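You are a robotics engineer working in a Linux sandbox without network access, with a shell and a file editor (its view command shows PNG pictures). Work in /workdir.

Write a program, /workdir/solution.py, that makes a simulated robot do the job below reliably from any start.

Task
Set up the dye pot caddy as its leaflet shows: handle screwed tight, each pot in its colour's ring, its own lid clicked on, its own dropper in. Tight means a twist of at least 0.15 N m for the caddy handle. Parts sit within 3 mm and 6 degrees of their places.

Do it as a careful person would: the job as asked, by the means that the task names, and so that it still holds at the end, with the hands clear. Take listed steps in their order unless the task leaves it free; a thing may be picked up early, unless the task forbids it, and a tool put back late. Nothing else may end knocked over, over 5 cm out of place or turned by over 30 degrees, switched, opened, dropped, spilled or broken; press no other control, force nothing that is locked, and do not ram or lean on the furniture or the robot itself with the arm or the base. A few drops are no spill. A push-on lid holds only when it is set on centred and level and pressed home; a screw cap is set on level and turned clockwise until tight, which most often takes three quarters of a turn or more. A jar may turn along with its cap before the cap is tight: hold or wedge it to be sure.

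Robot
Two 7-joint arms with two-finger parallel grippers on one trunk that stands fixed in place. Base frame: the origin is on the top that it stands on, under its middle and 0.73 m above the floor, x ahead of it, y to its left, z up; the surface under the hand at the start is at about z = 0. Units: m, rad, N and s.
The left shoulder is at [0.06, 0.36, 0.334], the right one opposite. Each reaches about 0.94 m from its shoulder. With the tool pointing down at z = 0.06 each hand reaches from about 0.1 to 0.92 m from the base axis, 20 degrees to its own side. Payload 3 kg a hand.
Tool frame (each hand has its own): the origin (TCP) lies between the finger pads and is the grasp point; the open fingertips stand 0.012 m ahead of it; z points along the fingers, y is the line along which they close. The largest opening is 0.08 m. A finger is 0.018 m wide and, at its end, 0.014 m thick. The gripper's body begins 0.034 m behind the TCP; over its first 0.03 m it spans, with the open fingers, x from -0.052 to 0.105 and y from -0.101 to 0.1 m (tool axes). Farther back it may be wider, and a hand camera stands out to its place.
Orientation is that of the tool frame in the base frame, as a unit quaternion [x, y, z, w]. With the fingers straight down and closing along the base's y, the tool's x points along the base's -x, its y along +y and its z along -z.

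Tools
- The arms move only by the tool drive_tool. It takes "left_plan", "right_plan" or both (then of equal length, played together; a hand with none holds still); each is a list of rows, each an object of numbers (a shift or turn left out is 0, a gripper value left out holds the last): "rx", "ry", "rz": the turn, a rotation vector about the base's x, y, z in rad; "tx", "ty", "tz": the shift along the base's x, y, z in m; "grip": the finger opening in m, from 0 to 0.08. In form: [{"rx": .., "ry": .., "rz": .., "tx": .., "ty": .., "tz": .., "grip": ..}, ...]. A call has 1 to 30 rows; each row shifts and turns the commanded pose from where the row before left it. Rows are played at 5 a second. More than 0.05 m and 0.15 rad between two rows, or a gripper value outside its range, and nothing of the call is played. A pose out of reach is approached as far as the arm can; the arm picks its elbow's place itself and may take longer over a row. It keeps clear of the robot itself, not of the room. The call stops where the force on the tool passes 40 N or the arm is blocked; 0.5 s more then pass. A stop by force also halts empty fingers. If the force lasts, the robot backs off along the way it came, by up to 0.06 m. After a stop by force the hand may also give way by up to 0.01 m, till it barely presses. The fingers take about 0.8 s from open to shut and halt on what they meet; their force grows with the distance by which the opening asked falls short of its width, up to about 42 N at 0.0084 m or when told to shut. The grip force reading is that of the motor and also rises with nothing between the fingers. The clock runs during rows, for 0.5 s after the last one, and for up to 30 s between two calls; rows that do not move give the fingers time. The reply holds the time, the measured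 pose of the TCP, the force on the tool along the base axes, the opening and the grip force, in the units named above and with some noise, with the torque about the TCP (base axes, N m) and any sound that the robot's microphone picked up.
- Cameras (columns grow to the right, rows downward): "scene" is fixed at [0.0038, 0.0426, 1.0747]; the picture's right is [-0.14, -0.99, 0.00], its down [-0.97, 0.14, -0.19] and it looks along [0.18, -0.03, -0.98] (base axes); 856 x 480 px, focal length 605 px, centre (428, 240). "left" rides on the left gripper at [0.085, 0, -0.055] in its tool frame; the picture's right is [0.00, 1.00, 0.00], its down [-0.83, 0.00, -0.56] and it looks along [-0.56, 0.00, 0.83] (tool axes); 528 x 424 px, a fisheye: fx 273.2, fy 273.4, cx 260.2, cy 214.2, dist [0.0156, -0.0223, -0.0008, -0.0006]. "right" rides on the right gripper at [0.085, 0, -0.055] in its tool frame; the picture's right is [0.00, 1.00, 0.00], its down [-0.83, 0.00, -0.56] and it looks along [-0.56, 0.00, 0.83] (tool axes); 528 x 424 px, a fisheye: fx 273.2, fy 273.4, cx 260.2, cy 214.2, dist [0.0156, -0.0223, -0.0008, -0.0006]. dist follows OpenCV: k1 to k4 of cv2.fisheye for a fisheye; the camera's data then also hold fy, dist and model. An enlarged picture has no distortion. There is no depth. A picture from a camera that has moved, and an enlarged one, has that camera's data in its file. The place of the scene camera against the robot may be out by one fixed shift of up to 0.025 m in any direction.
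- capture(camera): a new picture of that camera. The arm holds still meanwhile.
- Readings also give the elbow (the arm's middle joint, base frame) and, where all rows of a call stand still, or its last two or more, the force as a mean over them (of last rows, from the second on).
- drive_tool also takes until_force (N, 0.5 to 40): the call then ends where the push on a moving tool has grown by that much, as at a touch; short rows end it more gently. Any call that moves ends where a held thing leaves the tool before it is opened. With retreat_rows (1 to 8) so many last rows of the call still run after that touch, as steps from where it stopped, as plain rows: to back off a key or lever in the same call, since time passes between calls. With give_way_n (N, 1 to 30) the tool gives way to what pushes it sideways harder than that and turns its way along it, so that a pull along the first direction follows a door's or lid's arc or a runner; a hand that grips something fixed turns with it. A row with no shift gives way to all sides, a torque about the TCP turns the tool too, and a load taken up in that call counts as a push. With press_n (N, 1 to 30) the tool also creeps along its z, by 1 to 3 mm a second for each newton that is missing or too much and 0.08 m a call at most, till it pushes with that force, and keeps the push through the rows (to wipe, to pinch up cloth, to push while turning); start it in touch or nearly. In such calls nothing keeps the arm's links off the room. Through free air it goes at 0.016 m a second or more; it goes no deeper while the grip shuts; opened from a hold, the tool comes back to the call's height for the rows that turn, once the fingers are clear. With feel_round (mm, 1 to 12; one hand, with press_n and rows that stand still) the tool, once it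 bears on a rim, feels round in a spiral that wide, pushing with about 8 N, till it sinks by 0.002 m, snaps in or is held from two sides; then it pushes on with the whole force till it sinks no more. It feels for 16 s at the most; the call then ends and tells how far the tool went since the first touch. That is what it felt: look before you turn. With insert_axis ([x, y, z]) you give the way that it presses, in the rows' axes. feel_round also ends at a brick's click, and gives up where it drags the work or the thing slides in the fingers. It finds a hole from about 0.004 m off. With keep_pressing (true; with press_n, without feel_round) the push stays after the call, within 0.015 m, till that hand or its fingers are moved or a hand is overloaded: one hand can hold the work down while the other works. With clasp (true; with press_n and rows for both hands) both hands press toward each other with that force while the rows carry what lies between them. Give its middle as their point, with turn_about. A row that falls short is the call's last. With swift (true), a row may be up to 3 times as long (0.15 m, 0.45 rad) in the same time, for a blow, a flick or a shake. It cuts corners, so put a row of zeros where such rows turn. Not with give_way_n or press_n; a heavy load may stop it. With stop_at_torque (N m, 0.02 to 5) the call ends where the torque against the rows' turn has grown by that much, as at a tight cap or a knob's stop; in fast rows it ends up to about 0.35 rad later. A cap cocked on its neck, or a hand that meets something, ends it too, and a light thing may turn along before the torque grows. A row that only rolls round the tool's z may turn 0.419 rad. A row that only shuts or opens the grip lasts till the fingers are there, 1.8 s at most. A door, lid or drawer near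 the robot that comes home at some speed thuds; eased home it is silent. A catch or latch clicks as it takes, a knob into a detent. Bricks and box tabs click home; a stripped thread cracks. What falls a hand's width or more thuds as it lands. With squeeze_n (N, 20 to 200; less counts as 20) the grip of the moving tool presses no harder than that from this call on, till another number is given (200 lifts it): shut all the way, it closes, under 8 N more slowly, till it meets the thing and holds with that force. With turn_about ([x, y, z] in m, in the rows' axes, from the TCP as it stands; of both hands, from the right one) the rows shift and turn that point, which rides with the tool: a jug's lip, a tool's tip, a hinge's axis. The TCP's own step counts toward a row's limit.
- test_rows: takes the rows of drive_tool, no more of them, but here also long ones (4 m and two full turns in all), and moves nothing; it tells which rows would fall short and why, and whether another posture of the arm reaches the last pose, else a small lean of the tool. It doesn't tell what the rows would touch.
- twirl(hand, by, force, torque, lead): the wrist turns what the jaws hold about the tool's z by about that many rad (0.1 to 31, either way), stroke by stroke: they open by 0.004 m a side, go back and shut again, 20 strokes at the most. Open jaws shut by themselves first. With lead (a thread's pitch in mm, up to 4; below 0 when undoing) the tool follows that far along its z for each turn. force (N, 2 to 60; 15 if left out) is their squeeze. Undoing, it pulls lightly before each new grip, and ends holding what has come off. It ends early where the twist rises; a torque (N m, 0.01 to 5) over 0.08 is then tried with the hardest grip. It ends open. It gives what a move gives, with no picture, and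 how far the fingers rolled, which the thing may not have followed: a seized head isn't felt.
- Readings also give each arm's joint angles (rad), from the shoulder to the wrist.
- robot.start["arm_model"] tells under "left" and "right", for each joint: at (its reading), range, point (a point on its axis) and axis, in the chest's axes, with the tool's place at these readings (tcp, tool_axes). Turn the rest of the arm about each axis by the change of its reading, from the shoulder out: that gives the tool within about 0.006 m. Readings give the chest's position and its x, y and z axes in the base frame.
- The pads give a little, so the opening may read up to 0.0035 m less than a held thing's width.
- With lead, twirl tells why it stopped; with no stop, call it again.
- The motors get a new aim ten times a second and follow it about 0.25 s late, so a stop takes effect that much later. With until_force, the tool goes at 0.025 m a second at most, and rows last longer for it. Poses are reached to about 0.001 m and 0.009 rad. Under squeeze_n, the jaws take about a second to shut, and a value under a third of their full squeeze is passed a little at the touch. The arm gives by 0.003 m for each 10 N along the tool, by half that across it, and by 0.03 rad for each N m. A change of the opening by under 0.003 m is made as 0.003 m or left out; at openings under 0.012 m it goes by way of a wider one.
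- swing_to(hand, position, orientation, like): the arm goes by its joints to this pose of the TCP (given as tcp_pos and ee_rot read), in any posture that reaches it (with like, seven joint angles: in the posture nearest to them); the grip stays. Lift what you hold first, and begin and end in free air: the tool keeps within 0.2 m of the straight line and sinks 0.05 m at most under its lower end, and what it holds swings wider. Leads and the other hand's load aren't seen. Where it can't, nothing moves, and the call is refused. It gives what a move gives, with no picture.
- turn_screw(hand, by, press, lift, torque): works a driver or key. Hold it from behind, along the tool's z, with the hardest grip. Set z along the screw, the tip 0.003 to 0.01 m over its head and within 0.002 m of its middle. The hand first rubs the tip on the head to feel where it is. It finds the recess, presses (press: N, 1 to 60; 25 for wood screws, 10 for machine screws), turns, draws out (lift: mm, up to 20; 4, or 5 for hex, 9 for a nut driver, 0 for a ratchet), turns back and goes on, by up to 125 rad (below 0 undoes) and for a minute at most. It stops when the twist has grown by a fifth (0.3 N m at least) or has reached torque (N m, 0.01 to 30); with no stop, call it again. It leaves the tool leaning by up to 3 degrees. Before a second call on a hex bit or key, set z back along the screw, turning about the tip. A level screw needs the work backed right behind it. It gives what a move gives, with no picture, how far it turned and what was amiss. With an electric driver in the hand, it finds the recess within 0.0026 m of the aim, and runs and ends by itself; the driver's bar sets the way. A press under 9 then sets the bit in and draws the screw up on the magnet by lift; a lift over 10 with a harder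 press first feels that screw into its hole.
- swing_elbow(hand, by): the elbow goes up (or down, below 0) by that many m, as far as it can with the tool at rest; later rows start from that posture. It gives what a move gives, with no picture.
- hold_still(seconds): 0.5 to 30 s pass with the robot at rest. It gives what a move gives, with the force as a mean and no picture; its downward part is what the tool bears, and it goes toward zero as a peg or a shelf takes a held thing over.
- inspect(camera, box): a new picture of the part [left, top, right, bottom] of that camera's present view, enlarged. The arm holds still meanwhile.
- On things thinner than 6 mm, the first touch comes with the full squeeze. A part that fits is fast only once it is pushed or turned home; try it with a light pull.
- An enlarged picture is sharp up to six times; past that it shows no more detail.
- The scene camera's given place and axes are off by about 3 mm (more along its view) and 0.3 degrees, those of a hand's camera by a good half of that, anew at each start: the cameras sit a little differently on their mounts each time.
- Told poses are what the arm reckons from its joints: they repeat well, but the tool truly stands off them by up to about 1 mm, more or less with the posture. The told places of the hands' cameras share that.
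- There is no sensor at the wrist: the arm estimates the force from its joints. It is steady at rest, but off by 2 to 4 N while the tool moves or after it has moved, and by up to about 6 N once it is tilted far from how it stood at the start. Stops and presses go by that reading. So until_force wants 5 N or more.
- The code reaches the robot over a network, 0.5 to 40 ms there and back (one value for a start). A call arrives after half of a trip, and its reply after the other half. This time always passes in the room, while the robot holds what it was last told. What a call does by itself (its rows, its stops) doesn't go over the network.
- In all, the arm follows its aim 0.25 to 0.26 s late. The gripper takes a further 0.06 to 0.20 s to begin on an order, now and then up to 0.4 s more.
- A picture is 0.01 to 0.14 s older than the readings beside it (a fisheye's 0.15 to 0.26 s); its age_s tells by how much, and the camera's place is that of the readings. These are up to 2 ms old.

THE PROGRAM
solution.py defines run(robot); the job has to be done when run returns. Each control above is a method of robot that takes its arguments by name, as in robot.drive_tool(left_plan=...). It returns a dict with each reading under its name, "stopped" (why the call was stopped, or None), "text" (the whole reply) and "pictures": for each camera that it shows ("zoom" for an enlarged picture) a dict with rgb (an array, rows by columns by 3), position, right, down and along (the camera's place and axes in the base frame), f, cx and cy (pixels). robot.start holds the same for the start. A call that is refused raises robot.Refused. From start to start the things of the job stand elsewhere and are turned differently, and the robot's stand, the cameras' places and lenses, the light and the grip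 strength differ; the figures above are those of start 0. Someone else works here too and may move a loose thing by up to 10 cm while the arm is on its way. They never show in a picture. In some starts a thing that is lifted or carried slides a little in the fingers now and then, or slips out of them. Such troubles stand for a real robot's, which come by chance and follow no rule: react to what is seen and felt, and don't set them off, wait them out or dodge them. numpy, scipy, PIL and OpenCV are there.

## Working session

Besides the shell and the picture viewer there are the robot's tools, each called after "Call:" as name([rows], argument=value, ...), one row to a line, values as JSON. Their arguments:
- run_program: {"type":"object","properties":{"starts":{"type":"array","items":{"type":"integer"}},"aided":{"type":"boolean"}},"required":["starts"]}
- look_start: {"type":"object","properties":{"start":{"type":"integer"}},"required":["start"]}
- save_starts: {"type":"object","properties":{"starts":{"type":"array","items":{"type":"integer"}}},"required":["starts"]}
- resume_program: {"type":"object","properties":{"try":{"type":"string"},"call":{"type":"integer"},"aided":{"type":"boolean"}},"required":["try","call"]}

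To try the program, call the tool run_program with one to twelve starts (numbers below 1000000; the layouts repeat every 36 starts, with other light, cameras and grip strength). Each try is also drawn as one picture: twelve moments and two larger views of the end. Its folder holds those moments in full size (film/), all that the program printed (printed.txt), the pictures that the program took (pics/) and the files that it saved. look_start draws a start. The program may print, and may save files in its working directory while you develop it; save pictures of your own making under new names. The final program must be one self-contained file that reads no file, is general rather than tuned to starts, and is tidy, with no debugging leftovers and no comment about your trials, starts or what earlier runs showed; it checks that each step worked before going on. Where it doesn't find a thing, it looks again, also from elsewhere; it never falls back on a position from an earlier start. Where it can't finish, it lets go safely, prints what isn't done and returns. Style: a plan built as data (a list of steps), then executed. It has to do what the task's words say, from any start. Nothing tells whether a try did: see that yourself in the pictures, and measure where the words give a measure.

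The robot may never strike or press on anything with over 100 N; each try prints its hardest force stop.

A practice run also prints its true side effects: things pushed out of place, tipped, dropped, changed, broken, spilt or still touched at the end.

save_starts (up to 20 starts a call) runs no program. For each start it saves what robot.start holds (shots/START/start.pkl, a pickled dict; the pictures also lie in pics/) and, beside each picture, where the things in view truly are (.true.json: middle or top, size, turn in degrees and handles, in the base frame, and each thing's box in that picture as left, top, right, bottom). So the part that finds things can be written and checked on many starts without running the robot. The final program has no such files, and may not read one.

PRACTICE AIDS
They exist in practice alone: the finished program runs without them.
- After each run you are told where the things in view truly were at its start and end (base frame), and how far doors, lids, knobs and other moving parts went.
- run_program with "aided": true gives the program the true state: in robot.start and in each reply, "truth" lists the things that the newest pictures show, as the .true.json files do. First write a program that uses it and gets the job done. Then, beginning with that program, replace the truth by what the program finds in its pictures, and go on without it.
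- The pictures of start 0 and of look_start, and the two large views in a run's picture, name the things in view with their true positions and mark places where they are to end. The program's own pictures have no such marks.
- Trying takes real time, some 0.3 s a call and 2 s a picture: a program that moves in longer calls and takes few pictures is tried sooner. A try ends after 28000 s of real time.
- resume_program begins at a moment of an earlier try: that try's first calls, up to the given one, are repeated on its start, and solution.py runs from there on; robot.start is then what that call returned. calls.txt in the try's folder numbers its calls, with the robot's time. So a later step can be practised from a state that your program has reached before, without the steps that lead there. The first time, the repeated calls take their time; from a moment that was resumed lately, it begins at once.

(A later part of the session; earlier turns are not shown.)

```bash
cd /workdir && cat dev/tail.py dev/fake.py dev/ed.py dev/lg.sh dev/build.sh; cat dev/off.py
```

```text
# ---- debug harness (not part of the final program)
import time as _time, traceback as _tb, pickle as _pk
np.set_printoptions(precision=4, suppress=True, linewidth=200)
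_L = open('log.txt', 'w'); _S = {'n': 0, 'truth': [], 'job': None}
def _log(*a):
    job = _S['job']; sc = _S.pop('scores', None)
    print('%4d %6.1f' % (_S['n'], job.arms.now['time'] if job else 0), *a, *(['score', *sc] if sc else []), file=_L, flush=True)
def _true(kind, point):
    name = {'handle': 'caddy handle', 'pot': 'dye pot', 'lid': 'pot lid', 'dropper': 'dropper', 'caddy': 'pot caddy'}[kind]
    c = [t for t in _S['truth'] if t['name'] == name]
    if not c: return ''
    t = min(c, key=lambda t: length(np.array(t['centre']) - point))
    return 'ERR %s tilt %s' % (((point - t['centre']) * 1e3).round(1), t.get('tilt')) + (' yaw %s' % t.get('yaw') if kind == 'caddy' else '')
def _mid(part, pose): return placed(pose, UP * part.spec.height / 2)
_call = Arms.call
def _c(self, name, **k):
    try: r = _call(self, name, **k)
    except Trouble as e:
        _log('   REFUSED', str(e)[:200]); raise
    _S['n'] += 1
    if r.get('truth'): _S['truth'] = r['truth']
    h = k.get('hand') or k.get('camera') or ('left' if 'left_plan' in k else 'right')
    o = {a: b for a, b in k.items() if not a.endswith('_plan') and a not in ('hand', 'position', 'orientation', 'like', 'camera', 'insert_axis')}
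    if name in ('drive_tool', 'swing_to', 'twirl'):
        rows = k.get(h + '_plan', [])
        d = np.sum([[x.get(a, 0) for a in ('tx', 'ty', 'tz', 'rx', 'ry', 'rz')] for x in rows], 0) if rows else ''
        _log('   ', name[:5], h[0], d if name != 'swing_to' else 'dq %.2f' % np.abs(self.joints(h) - k['like']).max(), o or '', '-> p', self.tool(h)[:3, 3], 'F', np.round(r[h + '_force'], 0),
             'gap', r[h + '_finger_gap'], 'STOP: ' + r['stopped'] if r['stopped'] else '', 'HEARD ' + str(r['heard']) if r.get('heard') else '',
             'tq %s' % r[h + '_wrist_torque'] if 'stop_at_torque' in k else '')
    elif name != 'hold_still': _log('   ', name, h[0], o or '', 'SHORT ' + r[h + ' hand would fall short'] if r.get(h + ' hand would fall short') else '')
    return r
Arms.call = _c
def _wrap(name, before=None, after=None):
    f = getattr(Job, name)
    def g(self, *a, **k):
        _S['job'] = self; t0 = _time.process_time()
        if before: _log(name, before(self, *a))
        try: r = f(self, *a, **k)
        except Trouble as e:
            if not getattr(e, 'seen', 0): _log(name, 'TROUBLE', e)
            e.seen = 1; raise
        if after: _log(name, after(self, r, *a), 'cpu %.1f' % (_time.process_time() - t0) if _time.process_time() - t0 > 4 else '')
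        return r
    setattr(Job, name, g)
def _state(job):
    W = job.world
    return {'parts': [(p.pose, p.home) for p in W.parts], 'caddy': W.caddy, 'leaflet': W.leaflet, 'block': W.block, 'others': list(W.others), 'hand': job.hand, 'turned': job.turned}
def _world(job):
    W = job.world
    _pk.dump(_state(job), open('world%03d.pkl' % _S['n'], 'wb'))
    return ' '.join('%s:%s' % (p.colour[0] + p.kind[0].upper(), 'H' if p.home else None if p.pose is None else str(_mid(p, p.pose)[:2].round(3)) + 'L' * int(p.lying)) for p in W.parts) + ' caddy %s %.1f' % (W.caddy[:2, 3], heading(W.caddy[:, 0]) / DEG)
def _tilt(T): return 'yaw %.0f tilt %.0f roll %.0f' % (heading(T[:, 1]) / DEG - 90, np.arctan2(T[2, 0], -T[2, 2]) / DEG, np.arcsin(T[2, 1]) / DEG)
def _inhand(s):
    d = s.hold.pose; o = _S['ih']; g = UP * s.hold.part.spec.grip
    return 'by %s swing %.1f lean %.1f %s' % ((placed(d - o, g) * 1e3).round(1), (np.arctan2(d[0, 2], -d[2, 2]) - np.arctan2(o[0, 2], -o[2, 2])) / DEG, lean_of(s.tool @ d) / DEG, _true(s.hold.part.kind, _mid(s.hold.part, s.tool @ d)))
_wrap('start'); _wrap('finish', lambda s: '==========')
_wrap('survey', None, lambda s, r, *a: _world(s))
_wrap('fit_part', lambda s, p: (_world(s), '========== %s' % p)[1], lambda s, r, p: 'done')
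_wrap('tighten', lambda s: '==========', lambda s, r: 'turned %.1f' % s.turned)
_wrap('recover', lambda s: '!!!!!!')
_wrap('check_surroundings'); _wrap('travel'); _wrap('glide')
_wrap('take', lambda s, p, o: '%s %d options' % (p, len(o)), lambda s, r, p, o: bool(s.hold))
_wrap('put_down', lambda s, p: p[0][:3, 3] if p else None)
_wrap('take_stance', None, lambda s, r, o: '%s %s cost %.2f q %s' % (r.hand, _tilt(r.path[-1]), r.cost, r.joints.round(2)) if r else 'NONE of %d' % len(o))
_wrap('look_at', None, lambda s, r, p: '%s moved %.1f %s' % (p, r * 1e3, _true(p.kind, _mid(p, p.pose))))
_wrap('look_in_hand', None, lambda s, r: _inhand(s))
_lih = Job.look_in_hand
def _lih2(s): _S['ih'] = s.hold.pose; return _lih(s)
Job.look_in_hand = _lih2
_wrap('look_at_caddy', None, lambda s, r, *a: '%s %.1f %s' % (s.world.caddy[:3, 3], heading(s.world.caddy[:, 0]) / DEG, _true('caddy', s.world.caddy[:3, 3] + [0, 0, .019])))
_wrap('is_home', None, lambda s, r, p: '%s %s' % (r, _true(p.kind, _mid(p, s.world.place_of(p)))))
_wrap('seat', None, lambda s, r, p, place: '%s height %.1f mm, off %s' % (r, s.height_over(place) * 1e3, (((s.tool @ s.hold.pose)[:2, 3] - place[:2, 3]) * 1e3).round(1)))
_run = run
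def run(robot):
    try: _run(robot)
    except Exception:
        _log(_tb.format_exc()); print(_tb.format_exc()[-600:])
    _log('END cpu %.0f' % _time.process_time())
_P = []; _picture = Arms.picture
def _pic(self, hand, of=None):
    p = _picture(self, hand, of); job = _S['job']; W = job.world
    by = [f.name for f in _tb.extract_stack() if f.name in ('look_round', 'check_surroundings', 'look_at', 'look_in_hand', 'look_at_caddy', 'is_home')][-1]
    _P.append(dict(_state(job), n=_S['n'], hand=hand, tool=p.tool, gap=p.gap, white=self.cameras[hand][1], eye=self.cameras[hand][2], by=by,
                   held=W.parts.index(job.hold.part) if job.hold else None, in_hand=job.hold and job.hold.pose, truth=_S['truth']))
    _pk.dump(_P, open('pics.pkl', 'wb'))
    return p
Arms.picture = _pic
_agreement = agreement
def agreement(picture, model, pose, slack):
    r = _agreement(picture, model, pose, slack)
    if picture.dist is None: _S.setdefault('scores', []).append('%.2f' % r)
    return r
# kinematic dry run of the planner on true layouts
import sys,time,pickle; sys.path.insert(0,'/workdir/dev')
from off import *
from scipy.spatial.transform import Rotation
S=load()
EXTRA={3:[('lid',.185,-.352)],9:[('lid',.078,-.195)],11:[('lid',.208,-.444)],15:[('pot',.08,.099),('lid',.151,-.082)],19:[('pot',.072,.132)]}
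OTHERS=pickle.load(open('/workdir/dev/others.pkl','rb'))
def true_world(s,W):
    T=things(s); rng=np.random.default_rng(s)
    g=lambda n:[t for t in T if t['name']==n]
    c=g('pot caddy')[0]; W.caddy=S.pose_of([*c['centre'][:2],0],S.about_z(np.radians(c['yaw'])))
    l=g('dye pot caddy leaflet')[0]; W.leaflet=S.pose_of([l['centre'][0]-.0965,l['centre'][1],0])
    h=g('caddy handle')[0]; a=np.radians(h['yaw'])
    W.handle.pose=S.pose_of([*(np.array(h['centre'][:2])-.067*np.array([np.cos(a),np.sin(a)])),0],S.about_z(a))@list(W.handle.rests())[1][0]
    for kind,n in (('pot','dye pot'),('lid','pot lid'),('dropper','dropper')):
        pts=[t['centre'][:2] for t in g(n)]+[e[1:] for e in EXTRA.get(s,[]) if e[0]==kind]
        for col,p in zip(rng.permutation(S.COLOURS),pts):
            part=W.part(kind,str(col)); part.pose=S.pose_of([*p,part.spec.stands])
    b=g('dropper block')[0]; W.block=S.solid(b['centre'],.04,np.array(b['size'][:2])/2,yaw=np.radians(b['yaw']))
    W.others=OTHERS.get(s) or [S.tent(S.pose_of(W.leaflet[:3,3]+[0,sd*.95,0]),.4) for sd in (1,-1)]
class FakeArms(S.Arms):
    def __init__(s,start):
        s.q={h:np.array(start[h+'_joint angles']) for h in S.HANDS}; s.g={h:.08 for h in S.HANDS}; s.heard=[]; s.log=[]; s.way=0; s.job=None
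    def tool(s,h): return S.link_poses(h,s.q[h])[6,0]
    def joints(s,h): return s.q[h]
    def gap(s,h): return s.g[h]
    def push(s,h): return 0
    def call(s,n,**k): return {'stopped':None}
    def drive(s,h,rows,**o):
        T=s.tool(h)
        for r in rows:
            T=S.pose_of(T[:3,3]+[r.get(k,0) for k in('tx','ty','tz')],S.turn_by([r.get(k,0) for k in('rx','ry','rz')])@T[:3,:3])
            q,ok=S.follow(h,s.q[h][None],T[None]); s.q[h]=q[0]
            if not ok[0]: s.log.append('short')
            if 'grip' in r: s.g[h]=r['grip'] or s.job.last.width
        if 'stop_at_torque' in o: return 'torque'
    def swing(s,h,q): s.way+=np.abs(q-s.q[h]).max(); s.q[h]=q; s.log.append('s')
    def picture(s,h,of=None): return None
class FakeJob(S.Job):
    def survey(s): s.look_round(S.VIEWS); s.fresh=True
    def check_surroundings(s): pass
    def look_at(s,p): return 0
    def look_in_hand(s): pass
    def look_at_caddy(s,*a): pass
    def is_home(s,p): return True
    def look_at_place(s,p): return s.world.place_of(p)
    def seat(s,p,place,feel_round): s.lower(place,p.spec.entry-p.spec.seat); return True
    def height_over(s,place):
        h=super().height_over(place); return h
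    def take_stance(s,o):
        r=super().take_stance(o)
        if r: s.last=r.grasp or s.last; s.worst=max(s.worst,r.cost)
        else: s.notes.append('NONE')
        return r
    def take(s,part,o):
        super().take(part,o); T=s.tool; s.notes.append(('' if part is s.cur else part.kind+':')+'%s%+.0f'%(s.hand[0],np.degrees(np.arctan2(T[2,0],-T[2,2])))+('R%.0f'%np.degrees(np.arcsin(T[2,1])) if abs(T[2,1])>.05 else ''))
def saved_world(f):
    d=pickle.load(open(f,'rb')); W=S.World()
    for p,(pose,home) in zip(W.parts,d['parts']): p.pose,p.home=pose,home
    W.caddy,W.leaflet,W.block,W.others=d['caddy'],d['leaflet'],d['block'],d['others']; return W
def dry(s,W=None):
    start=pickle.load(open(f'/workdir/shots/{s%36}/start.pkl','rb'))
    class R: pass
    R.start=start; job=FakeJob(R); job.arms=FakeArms(start); job.arms.job=job; job.notes=[]; job.worst=0
    t0=time.time(); out=[]
    job.start()
    if W is None: true_world(s,job.world)
    else: job.world=W
    for part in job.world.parts:
        job.cur=part; job.notes=[]
        if part.pose is None: out.append('?'); part.home=True; continue
        p0=part.pose[:2,3].round(2)
        try: job.fit_part(part); out.append(','.join(job.notes))
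        except S.Trouble as e:
            out.append(f'[{part} {p0}: {job.notes} {e}]'); part.home=True; job.hold=None; job.way_out=None
            job.arms.q={h:S.PARKED.copy() for h in S.HANDS}
    job.finish()
    print(s,*out,'| swings',job.arms.log.count('s'),'short',job.arms.log.count('short'),'way %.0f'%job.arms.way,'worst %.1f'%job.worst,'t %.0f'%(time.time()-t0),flush=True)
if __name__=='__main__':
    for s in sys.argv[1:]:
        if s.isdigit(): dry(int(s))
        else: dry(int(s.split('start')[1].strip('/')),saved_world(sorted(glob.glob(s+'/world*.pkl'))[0]))
def sub(p,a,b,new):
    s=open(p).read(); i=s.index(a); j=s.index(b,i) if b else len(s); open(p,'w').write(s[:i]+new+s[j:])
def rep(p,a,new):
    s=open(p).read(); assert a in s,(p,a); open(p,'w').write(s.replace(a,new))
H,T,V,W,B,M,J,P=['/workdir/dev/parts/%s.py'%n for n in('10_head','20_things','30_vision','40_world','50_body','60_motion','70_job','80_plan')]
#!/bin/bash
# short view of a try's log
grep -vE '^ *[0-9]+ +[0-9.]+     (swing|capture|test_rows|inspect)|take True|options$|fit_part done' "$1/log.txt" | grep -vP '^ *\d+ +[\d.]+     drive(?!.*(STOP|HEARD|press_n))' | grep -vP 'look_in_hand.*\]$' | sed -E 's/STOP: stopped in row ([0-9]+) \([a-z ]+\): the /STOP\1 /; s/ +/ /g; s/insert_axis.: \[0, 0, -1\]//' | cut -c1-${2:-170}
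#!/bin/bash
# usage: dev/build.sh [tail files]
cd /workdir; cat dev/parts/*.py "$@" > solution.py; python -m py_compile solution.py && wc -l solution.py
# offline helpers: load parts as one module + survey pictures
import glob, json, sys, types, cv2, numpy as np
sys.path.insert(0,'/workdir/dev')
from layouts import things
from montage import montage
def load(upto='99'):
    m=types.ModuleType('sol'); sys.modules['sol']=m
    src=''.join(open(f).read() for f in sorted(glob.glob('/workdir/dev/parts/*.py')) if f.split('/')[-1][:2]<=upto)
    open('/tmp/sol_src.py','w').write(src); exec(compile(src,'/tmp/sol_src.py','exec'),m.__dict__); return m
def raw(f):
    d=json.load(open(f[:-4]+'.json')); d['rgb']=cv2.imread(f)[...,::-1].copy(); return d
CAMAX=np.array([[0,1,0],[-.8255,0,-.5644],[-.5644,0,.8255]])
def tool_of(S,d):
    A=np.array([d['right'],d['down'],d['along']]); R=A.T@CAMAX; return S.pose_of(np.array(d['position'])-R@[.085,0,-.055],R)
def picture(S,f,hand=None,gap=.08,**k):
    hand=hand or ('left' if 'left' in f.split('/')[-1] else 'right'); d=raw(f)
    p=S.Picture(d,S.white_of(raw('/'.join(f.split('/')[:-1])+f'/000_{hand}.png')['rgb']),tool_of(S,d),gap,**k); p.rgb=d['rgb']; return p
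SURV=(0,1,3,7,9,10,11,13,15,19,21,29)
def survey(S,s): return [picture(S,f) for f in sorted(glob.glob(f'/workdir/runs/013_start{s}/pics/*.png')) if '000_' not in f]
def draw(S,p,items,scale=1):
    im=cv2.resize(p.rgb[...,::-1].copy(),None,fx=scale,fy=scale,interpolation=cv2.INTER_CUBIC)
    for model,pose in items:
        for c,X,N in S.outline(p,model,pose):
            for u in p.project(X): cv2.circle(im,tuple(np.int32(((u+.5)*scale-.5)*16)),int(16*max(.6,.4*scale)),(255,0,255),-1,cv2.LINE_AA,4)
    return im
def calibrated(S,f,hand=None,gap=.08):
    hand=hand or ('left' if 'left' in f.split('/')[-1] else 'right')
    return picture(S,f,hand,gap,eye_error=S.eye_error_of([picture(S,'/'.join(f.split('/')[:-1])+f'/000_{hand}.png')]))
def survey(S,s): return [calibrated(S,f) for f in sorted(glob.glob(f'/workdir/runs/013_start{s}/pics/*.png')) if '000_' not in f]
import pickle
class Try:
    """pictures of a try by the call number of log.txt, with the world as it was known then"""
    def __init__(s,S,R):
        s.S=S; s.R=R=glob.glob(f'/workdir/runs/{R}*')[0]; meta=pickle.load(open(R+'/pics.pkl','rb'))
        files=[f for f in sorted(glob.glob(R+'/pics/*.png'),key=lambda f:int(f.split('/')[-1].split('_')[0])) if '/000_' not in f]
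        s.meta={m['n']:dict(m,file=f) for m,f in zip(meta,files)}
    def pic(s,n):
        m=s.meta[n]; d=raw(m['file']); p=s.S.Picture(d,m['white'],m['tool'],m['gap'],m['eye']); p.rgb=d['rgb']; return p
    def world(s,n):
        m=s.meta[n]; W=s.S.World()
        for p,(pose,home) in zip(W.parts,m['parts']): p.pose,p.home=pose,home
        W.caddy,W.leaflet,W.block,W.others=m['caddy'],m['leaflet'],m['block'],m['others']; return W
```

```bash
cd /workdir && dev/build.sh dev/tail.py && (OMP_NUM_THREADS=1 nohup python dev/fake.py $(seq 0 2 35) > /tmp/fa.txt 2>&1 &) ; (OMP_NUM_THREADS=1 nohup python dev/fake.py $(seq 1 2 35) > /tmp/fb.txt 2>&1 &) ; sleep 1
```

```text
1769 solution.py
```

Call:
run_program(starts=[1,5,8,13], aided=true)

```text
start 1: the program ran to its end; ended at 659 s after 501 calls; force stops 0; side effects: none; picture: runs/023_start1/film.png
truly, at the start (base frame, m): pot caddy middle [0.283, 0.049, 0.019], turned 170.0 degrees; dye pot middle [0.435, -0.142, 0.029], turned 155.0 degrees; dropper middle [0.478, 0.171, 0.058], turned -89.0 degrees; dye pot middle [0.302, 0.287, 0.029], turned -133.0 degrees; dropper middle [0.475, 0.266, 0.058], turned -89.0 degrees; dye pot middle [0.342, -0.177, 0.029], turned -157.0 degrees; dropper middle [0.479, 0.123, 0.058], turned -89.0 degrees; dye pot middle [0.447, -0.012, 0.029], turned -106.0 degrees; dropper middle [0.476, 0.221, 0.058], turned -89.0 degrees; caddy handle middle [0.463, -0.306, 0.02], turned 85.0 degrees; pot lid middle [0.19, 0.243, 0.011], turned -55.0 degrees; pot lid middle [0.266, -0.32, 0.011], turned -76.0 degrees; pot lid middle [0.469, 0.385, 0.011], turned -103.0 degrees; pot lid middle [0.571, -0.31, 0.011], turned -165.0 degrees; dye pot caddy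 leaflet middle [0.624, -0.01, 0.133], turned -90.0 degrees; dropper block middle [0.476, 0.195, 0.02], turned -89.0 degrees
truly, at the end (base frame, m): pot caddy middle [0.283, 0.05, 0.019], turned 170.0 degrees; dye pot middle [0.328, -0.013, 0.037], turned 170.0 degrees; dropper middle [0.329, -0.013, 0.072], turned 142.0 degrees; dropper middle [0.219, 0.005, 0.072], turned 7.0 degrees; dropper middle [0.347, 0.097, 0.072], turned -158.0 degrees; dye pot middle [0.238, 0.114, 0.037], turned -73.0 degrees; dropper middle [0.239, 0.114, 0.072], turned -105.0 degrees; caddy handle middle [0.283, 0.05, 0.091], turned 21.0 degrees; pot lid middle [0.328, -0.013, 0.068], turned -54.0 degrees; pot lid middle [0.219, 0.005, 0.068], turned 34.0 degrees; pot lid middle [0.346, 0.096, 0.068], turned 31.0 degrees; pot lid middle [0.238, 0.114, 0.068], turned 88.0 degrees
click the blue lid on: the blue lid is not where it was
The caddy is set up.

start 5: the program ran to its end; ended at 702 s after 526 calls; force stops 0; side effects: none; picture: runs/023_start5/film.png
truly, at the start (base frame, m): pot caddy middle [0.389, 0.015, 0.019], turned -87.0 degrees; dye pot middle [0.199, -0.332, 0.029], turned 125.0 degrees; dropper middle [0.419, 0.259, 0.058], turned -95.0 degrees; dye pot middle [0.206, 0.192, 0.029], turned -121.0 degrees; dropper middle [0.425, 0.353, 0.058], turned -95.0 degrees; dye pot middle [0.488, -0.285, 0.029], turned -71.0 degrees; dropper middle [0.415, 0.211, 0.058], turned -95.0 degrees; dye pot middle [0.314, 0.175, 0.029], turned -40.0 degrees; dropper middle [0.422, 0.309, 0.058], turned -95.0 degrees; caddy handle middle [0.175, -0.198, 0.02], turned -45.0 degrees; pot lid middle [0.326, 0.355, 0.011], turned -151.0 degrees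; pot lid middle [0.148, -0.043, 0.011], turned 95.0 degrees; pot lid middle [0.119, 0.247, 0.011], turned 10.0 degrees; pot lid middle [0.333, -0.181, 0.011], turned -61.0 degrees; dye pot caddy leaflet middle [0.608, -0.019, 0.133], turned -90.0 degrees; dropper block middle [0.419, 0.283, 0.02], turned -95.0 degrees
truly, at the end (base frame, m): pot caddy middle [0.391, 0.015, 0.019], turned -82.0 degrees; dye pot middle [0.439, 0.078, 0.037], turned 140.0 degrees; dropper middle [0.439, 0.079, 0.072], turned -110.0 degrees; dye pot middle [0.453, -0.031, 0.037], turned 141.0 degrees; dropper middle [0.452, -0.03, 0.072], turned -42.0 degrees; dye pot middle [0.33, 0.063, 0.037], turned -126.0 degrees; dropper middle [0.33, 0.063, 0.072], turned -48.0 degrees; dropper middle [0.343, -0.045, 0.072], turned -116.0 degrees; caddy handle middle [0.391, 0.015, 0.091], turned 99.0 degrees; pot lid middle [0.439, 0.078, 0.068], turned 22.0 degrees; pot lid middle [0.453, -0.031, 0.068], turned 20.0 degrees; pot lid middle [0.33, 0.063, 0.068], turned -117.0 degrees; pot lid middle [0.343, -0.046, 0.068], turned 179.0 degrees
set the green pot in its ring: something has been moved
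The caddy is set up.

start 8: the program ran to its end; ended at 578 s after 444 calls; force stops 0; side effects: none; picture: runs/023_start8/film.png
truly, at the start (base frame, m): pot caddy middle [0.35, 0.09, 0.019], turned -90.0 degrees; dye pot middle [0.444, -0.072, 0.029], turned 18.0 degrees; dropper middle [0.435, 0.313, 0.058], turned -93.0 degrees; dye pot middle [0.161, 0.129, 0.029], turned 103.0 degrees; dropper middle [0.438, 0.408, 0.058], turned -93.0 degrees; dye pot middle [0.299, -0.175, 0.029], turned 171.0 degrees; dropper middle [0.433, 0.265, 0.058], turned -93.0 degrees; dye pot middle [0.228, 0.401, 0.029], turned 52.0 degrees; dropper middle [0.437, 0.363, 0.058], turned -93.0 degrees; caddy handle middle [0.462, -0.258, 0.02], turned 84.0 degrees; pot lid middle [0.135, 0.032, 0.011], turned 105.0 degrees; pot lid middle [0.316, -0.088, 0.011], turned 36.0 degrees; pot lid middle [0.342, 0.253, 0.011], turned 6.0 degrees; pot lid middle [0.181, -0.087, 0.011], turned 135.0 degrees; dye pot caddy leaflet middle [0.624, 0.092, 0.133], turned -90.0 degrees; dropper block middle [0.435, 0.337, 0.02], turned -93.0 degrees
truly, at the end (base frame, m): pot caddy middle [0.353, 0.09, 0.019], turned -88.0 degrees; dye pot middle [0.407, 0.147, 0.037], turned 73.0 degrees; dropper middle [0.408, 0.146, 0.072], turned 15.0 degrees; dye pot middle [0.411, 0.037, 0.037], turned 77.0 degrees; dropper middle [0.411, 0.037, 0.072], turned -89.0 degrees; dye pot middle [0.297, 0.143, 0.037], turned -142.0 degrees; dropper middle [0.297, 0.144, 0.072], turned -15.0 degrees; dye pot middle [0.301, 0.032, 0.037], turned -35.0 degrees; dropper middle [0.301, 0.032, 0.072], turned -90.0 degrees; caddy handle middle [0.353, 0.09, 0.091], turned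 22.0 degrees; pot lid middle [0.407, 0.147, 0.068], turned 78.0 degrees; pot lid middle [0.411, 0.037, 0.068], turned -13.0 degrees; pot lid middle [0.297, 0.143, 0.068], turned -59.0 degrees; pot lid middle [0.301, 0.032, 0.068], turned 2.0 degrees
The caddy is set up.

start 13: the program ran to its end; ended at 636 s after 466 calls; force stops 0; side effects: none; picture: runs/023_start13/film.png
truly, at the start (base frame, m): pot caddy middle [0.38, 0.058, 0.019], turned -95.0 degrees; dye pot middle [0.354, -0.275, 0.029], turned 162.0 degrees; dropper middle [0.388, 0.29, 0.058], turned -114.0 degrees; dye pot middle [0.289, 0.355, 0.029], turned -80.0 degrees; dropper middle [0.425, 0.377, 0.058], turned -114.0 degrees; dye pot middle [0.305, -0.146, 0.029], turned -71.0 degrees; dropper middle [0.368, 0.246, 0.058], turned -114.0 degrees; dye pot middle [0.583, 0.354, 0.029], turned 143.0 degrees; dropper middle [0.408, 0.336, 0.058], turned -114.0 degrees; caddy handle middle [0.579, -0.243, 0.02], turned -155.0 degrees; pot lid middle [0.184, 0.158, 0.011], turned -83.0 degrees; pot lid middle [0.156, -0.213, 0.011], turned -114.0 degrees; pot lid middle [0.276, 0.259, 0.011], turned -57.0 degrees; pot lid middle [0.206, 0.004, 0.011], turned 100.0 degrees; dye pot caddy leaflet middle [0.617, 0.078, 0.133], turned -90.0 degrees; dropper block middle [0.397, 0.313, 0.02], turned -114.0 degrees
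truly, at the end (base frame, m): pot caddy middle [0.381, 0.059, 0.019], turned -94.0 degrees; dye pot middle [0.44, 0.111, 0.037], turned -134.0 degrees; dropper middle [0.441, 0.111, 0.072], turned -118.0 degrees; dye pot middle [0.433, 0.0, 0.037], turned -24.0 degrees; dropper middle [0.433, 0.0, 0.072], turned 100.0 degrees; dye pot middle [0.33, 0.119, 0.037], turned -38.0 degrees; dropper middle [0.331, 0.119, 0.072], turned -125.0 degrees; dye pot middle [0.323, 0.008, 0.037], turned -159.0 degrees; dropper middle [0.323, 0.008, 0.072], turned -132.0 degrees; caddy handle middle [0.381, 0.059, 0.091], turned 13.0 degrees; pot lid middle [0.44, 0.111, 0.068], turned -35.0 degrees; pot lid middle [0.433, 0.0, 0.068], turned -162.0 degrees; pot lid middle [0.33, 0.119, 0.068], turned -114.0 degrees; pot lid middle [0.323, 0.008, 0.068], turned 39.0 degrees
The caddy is set up.
```

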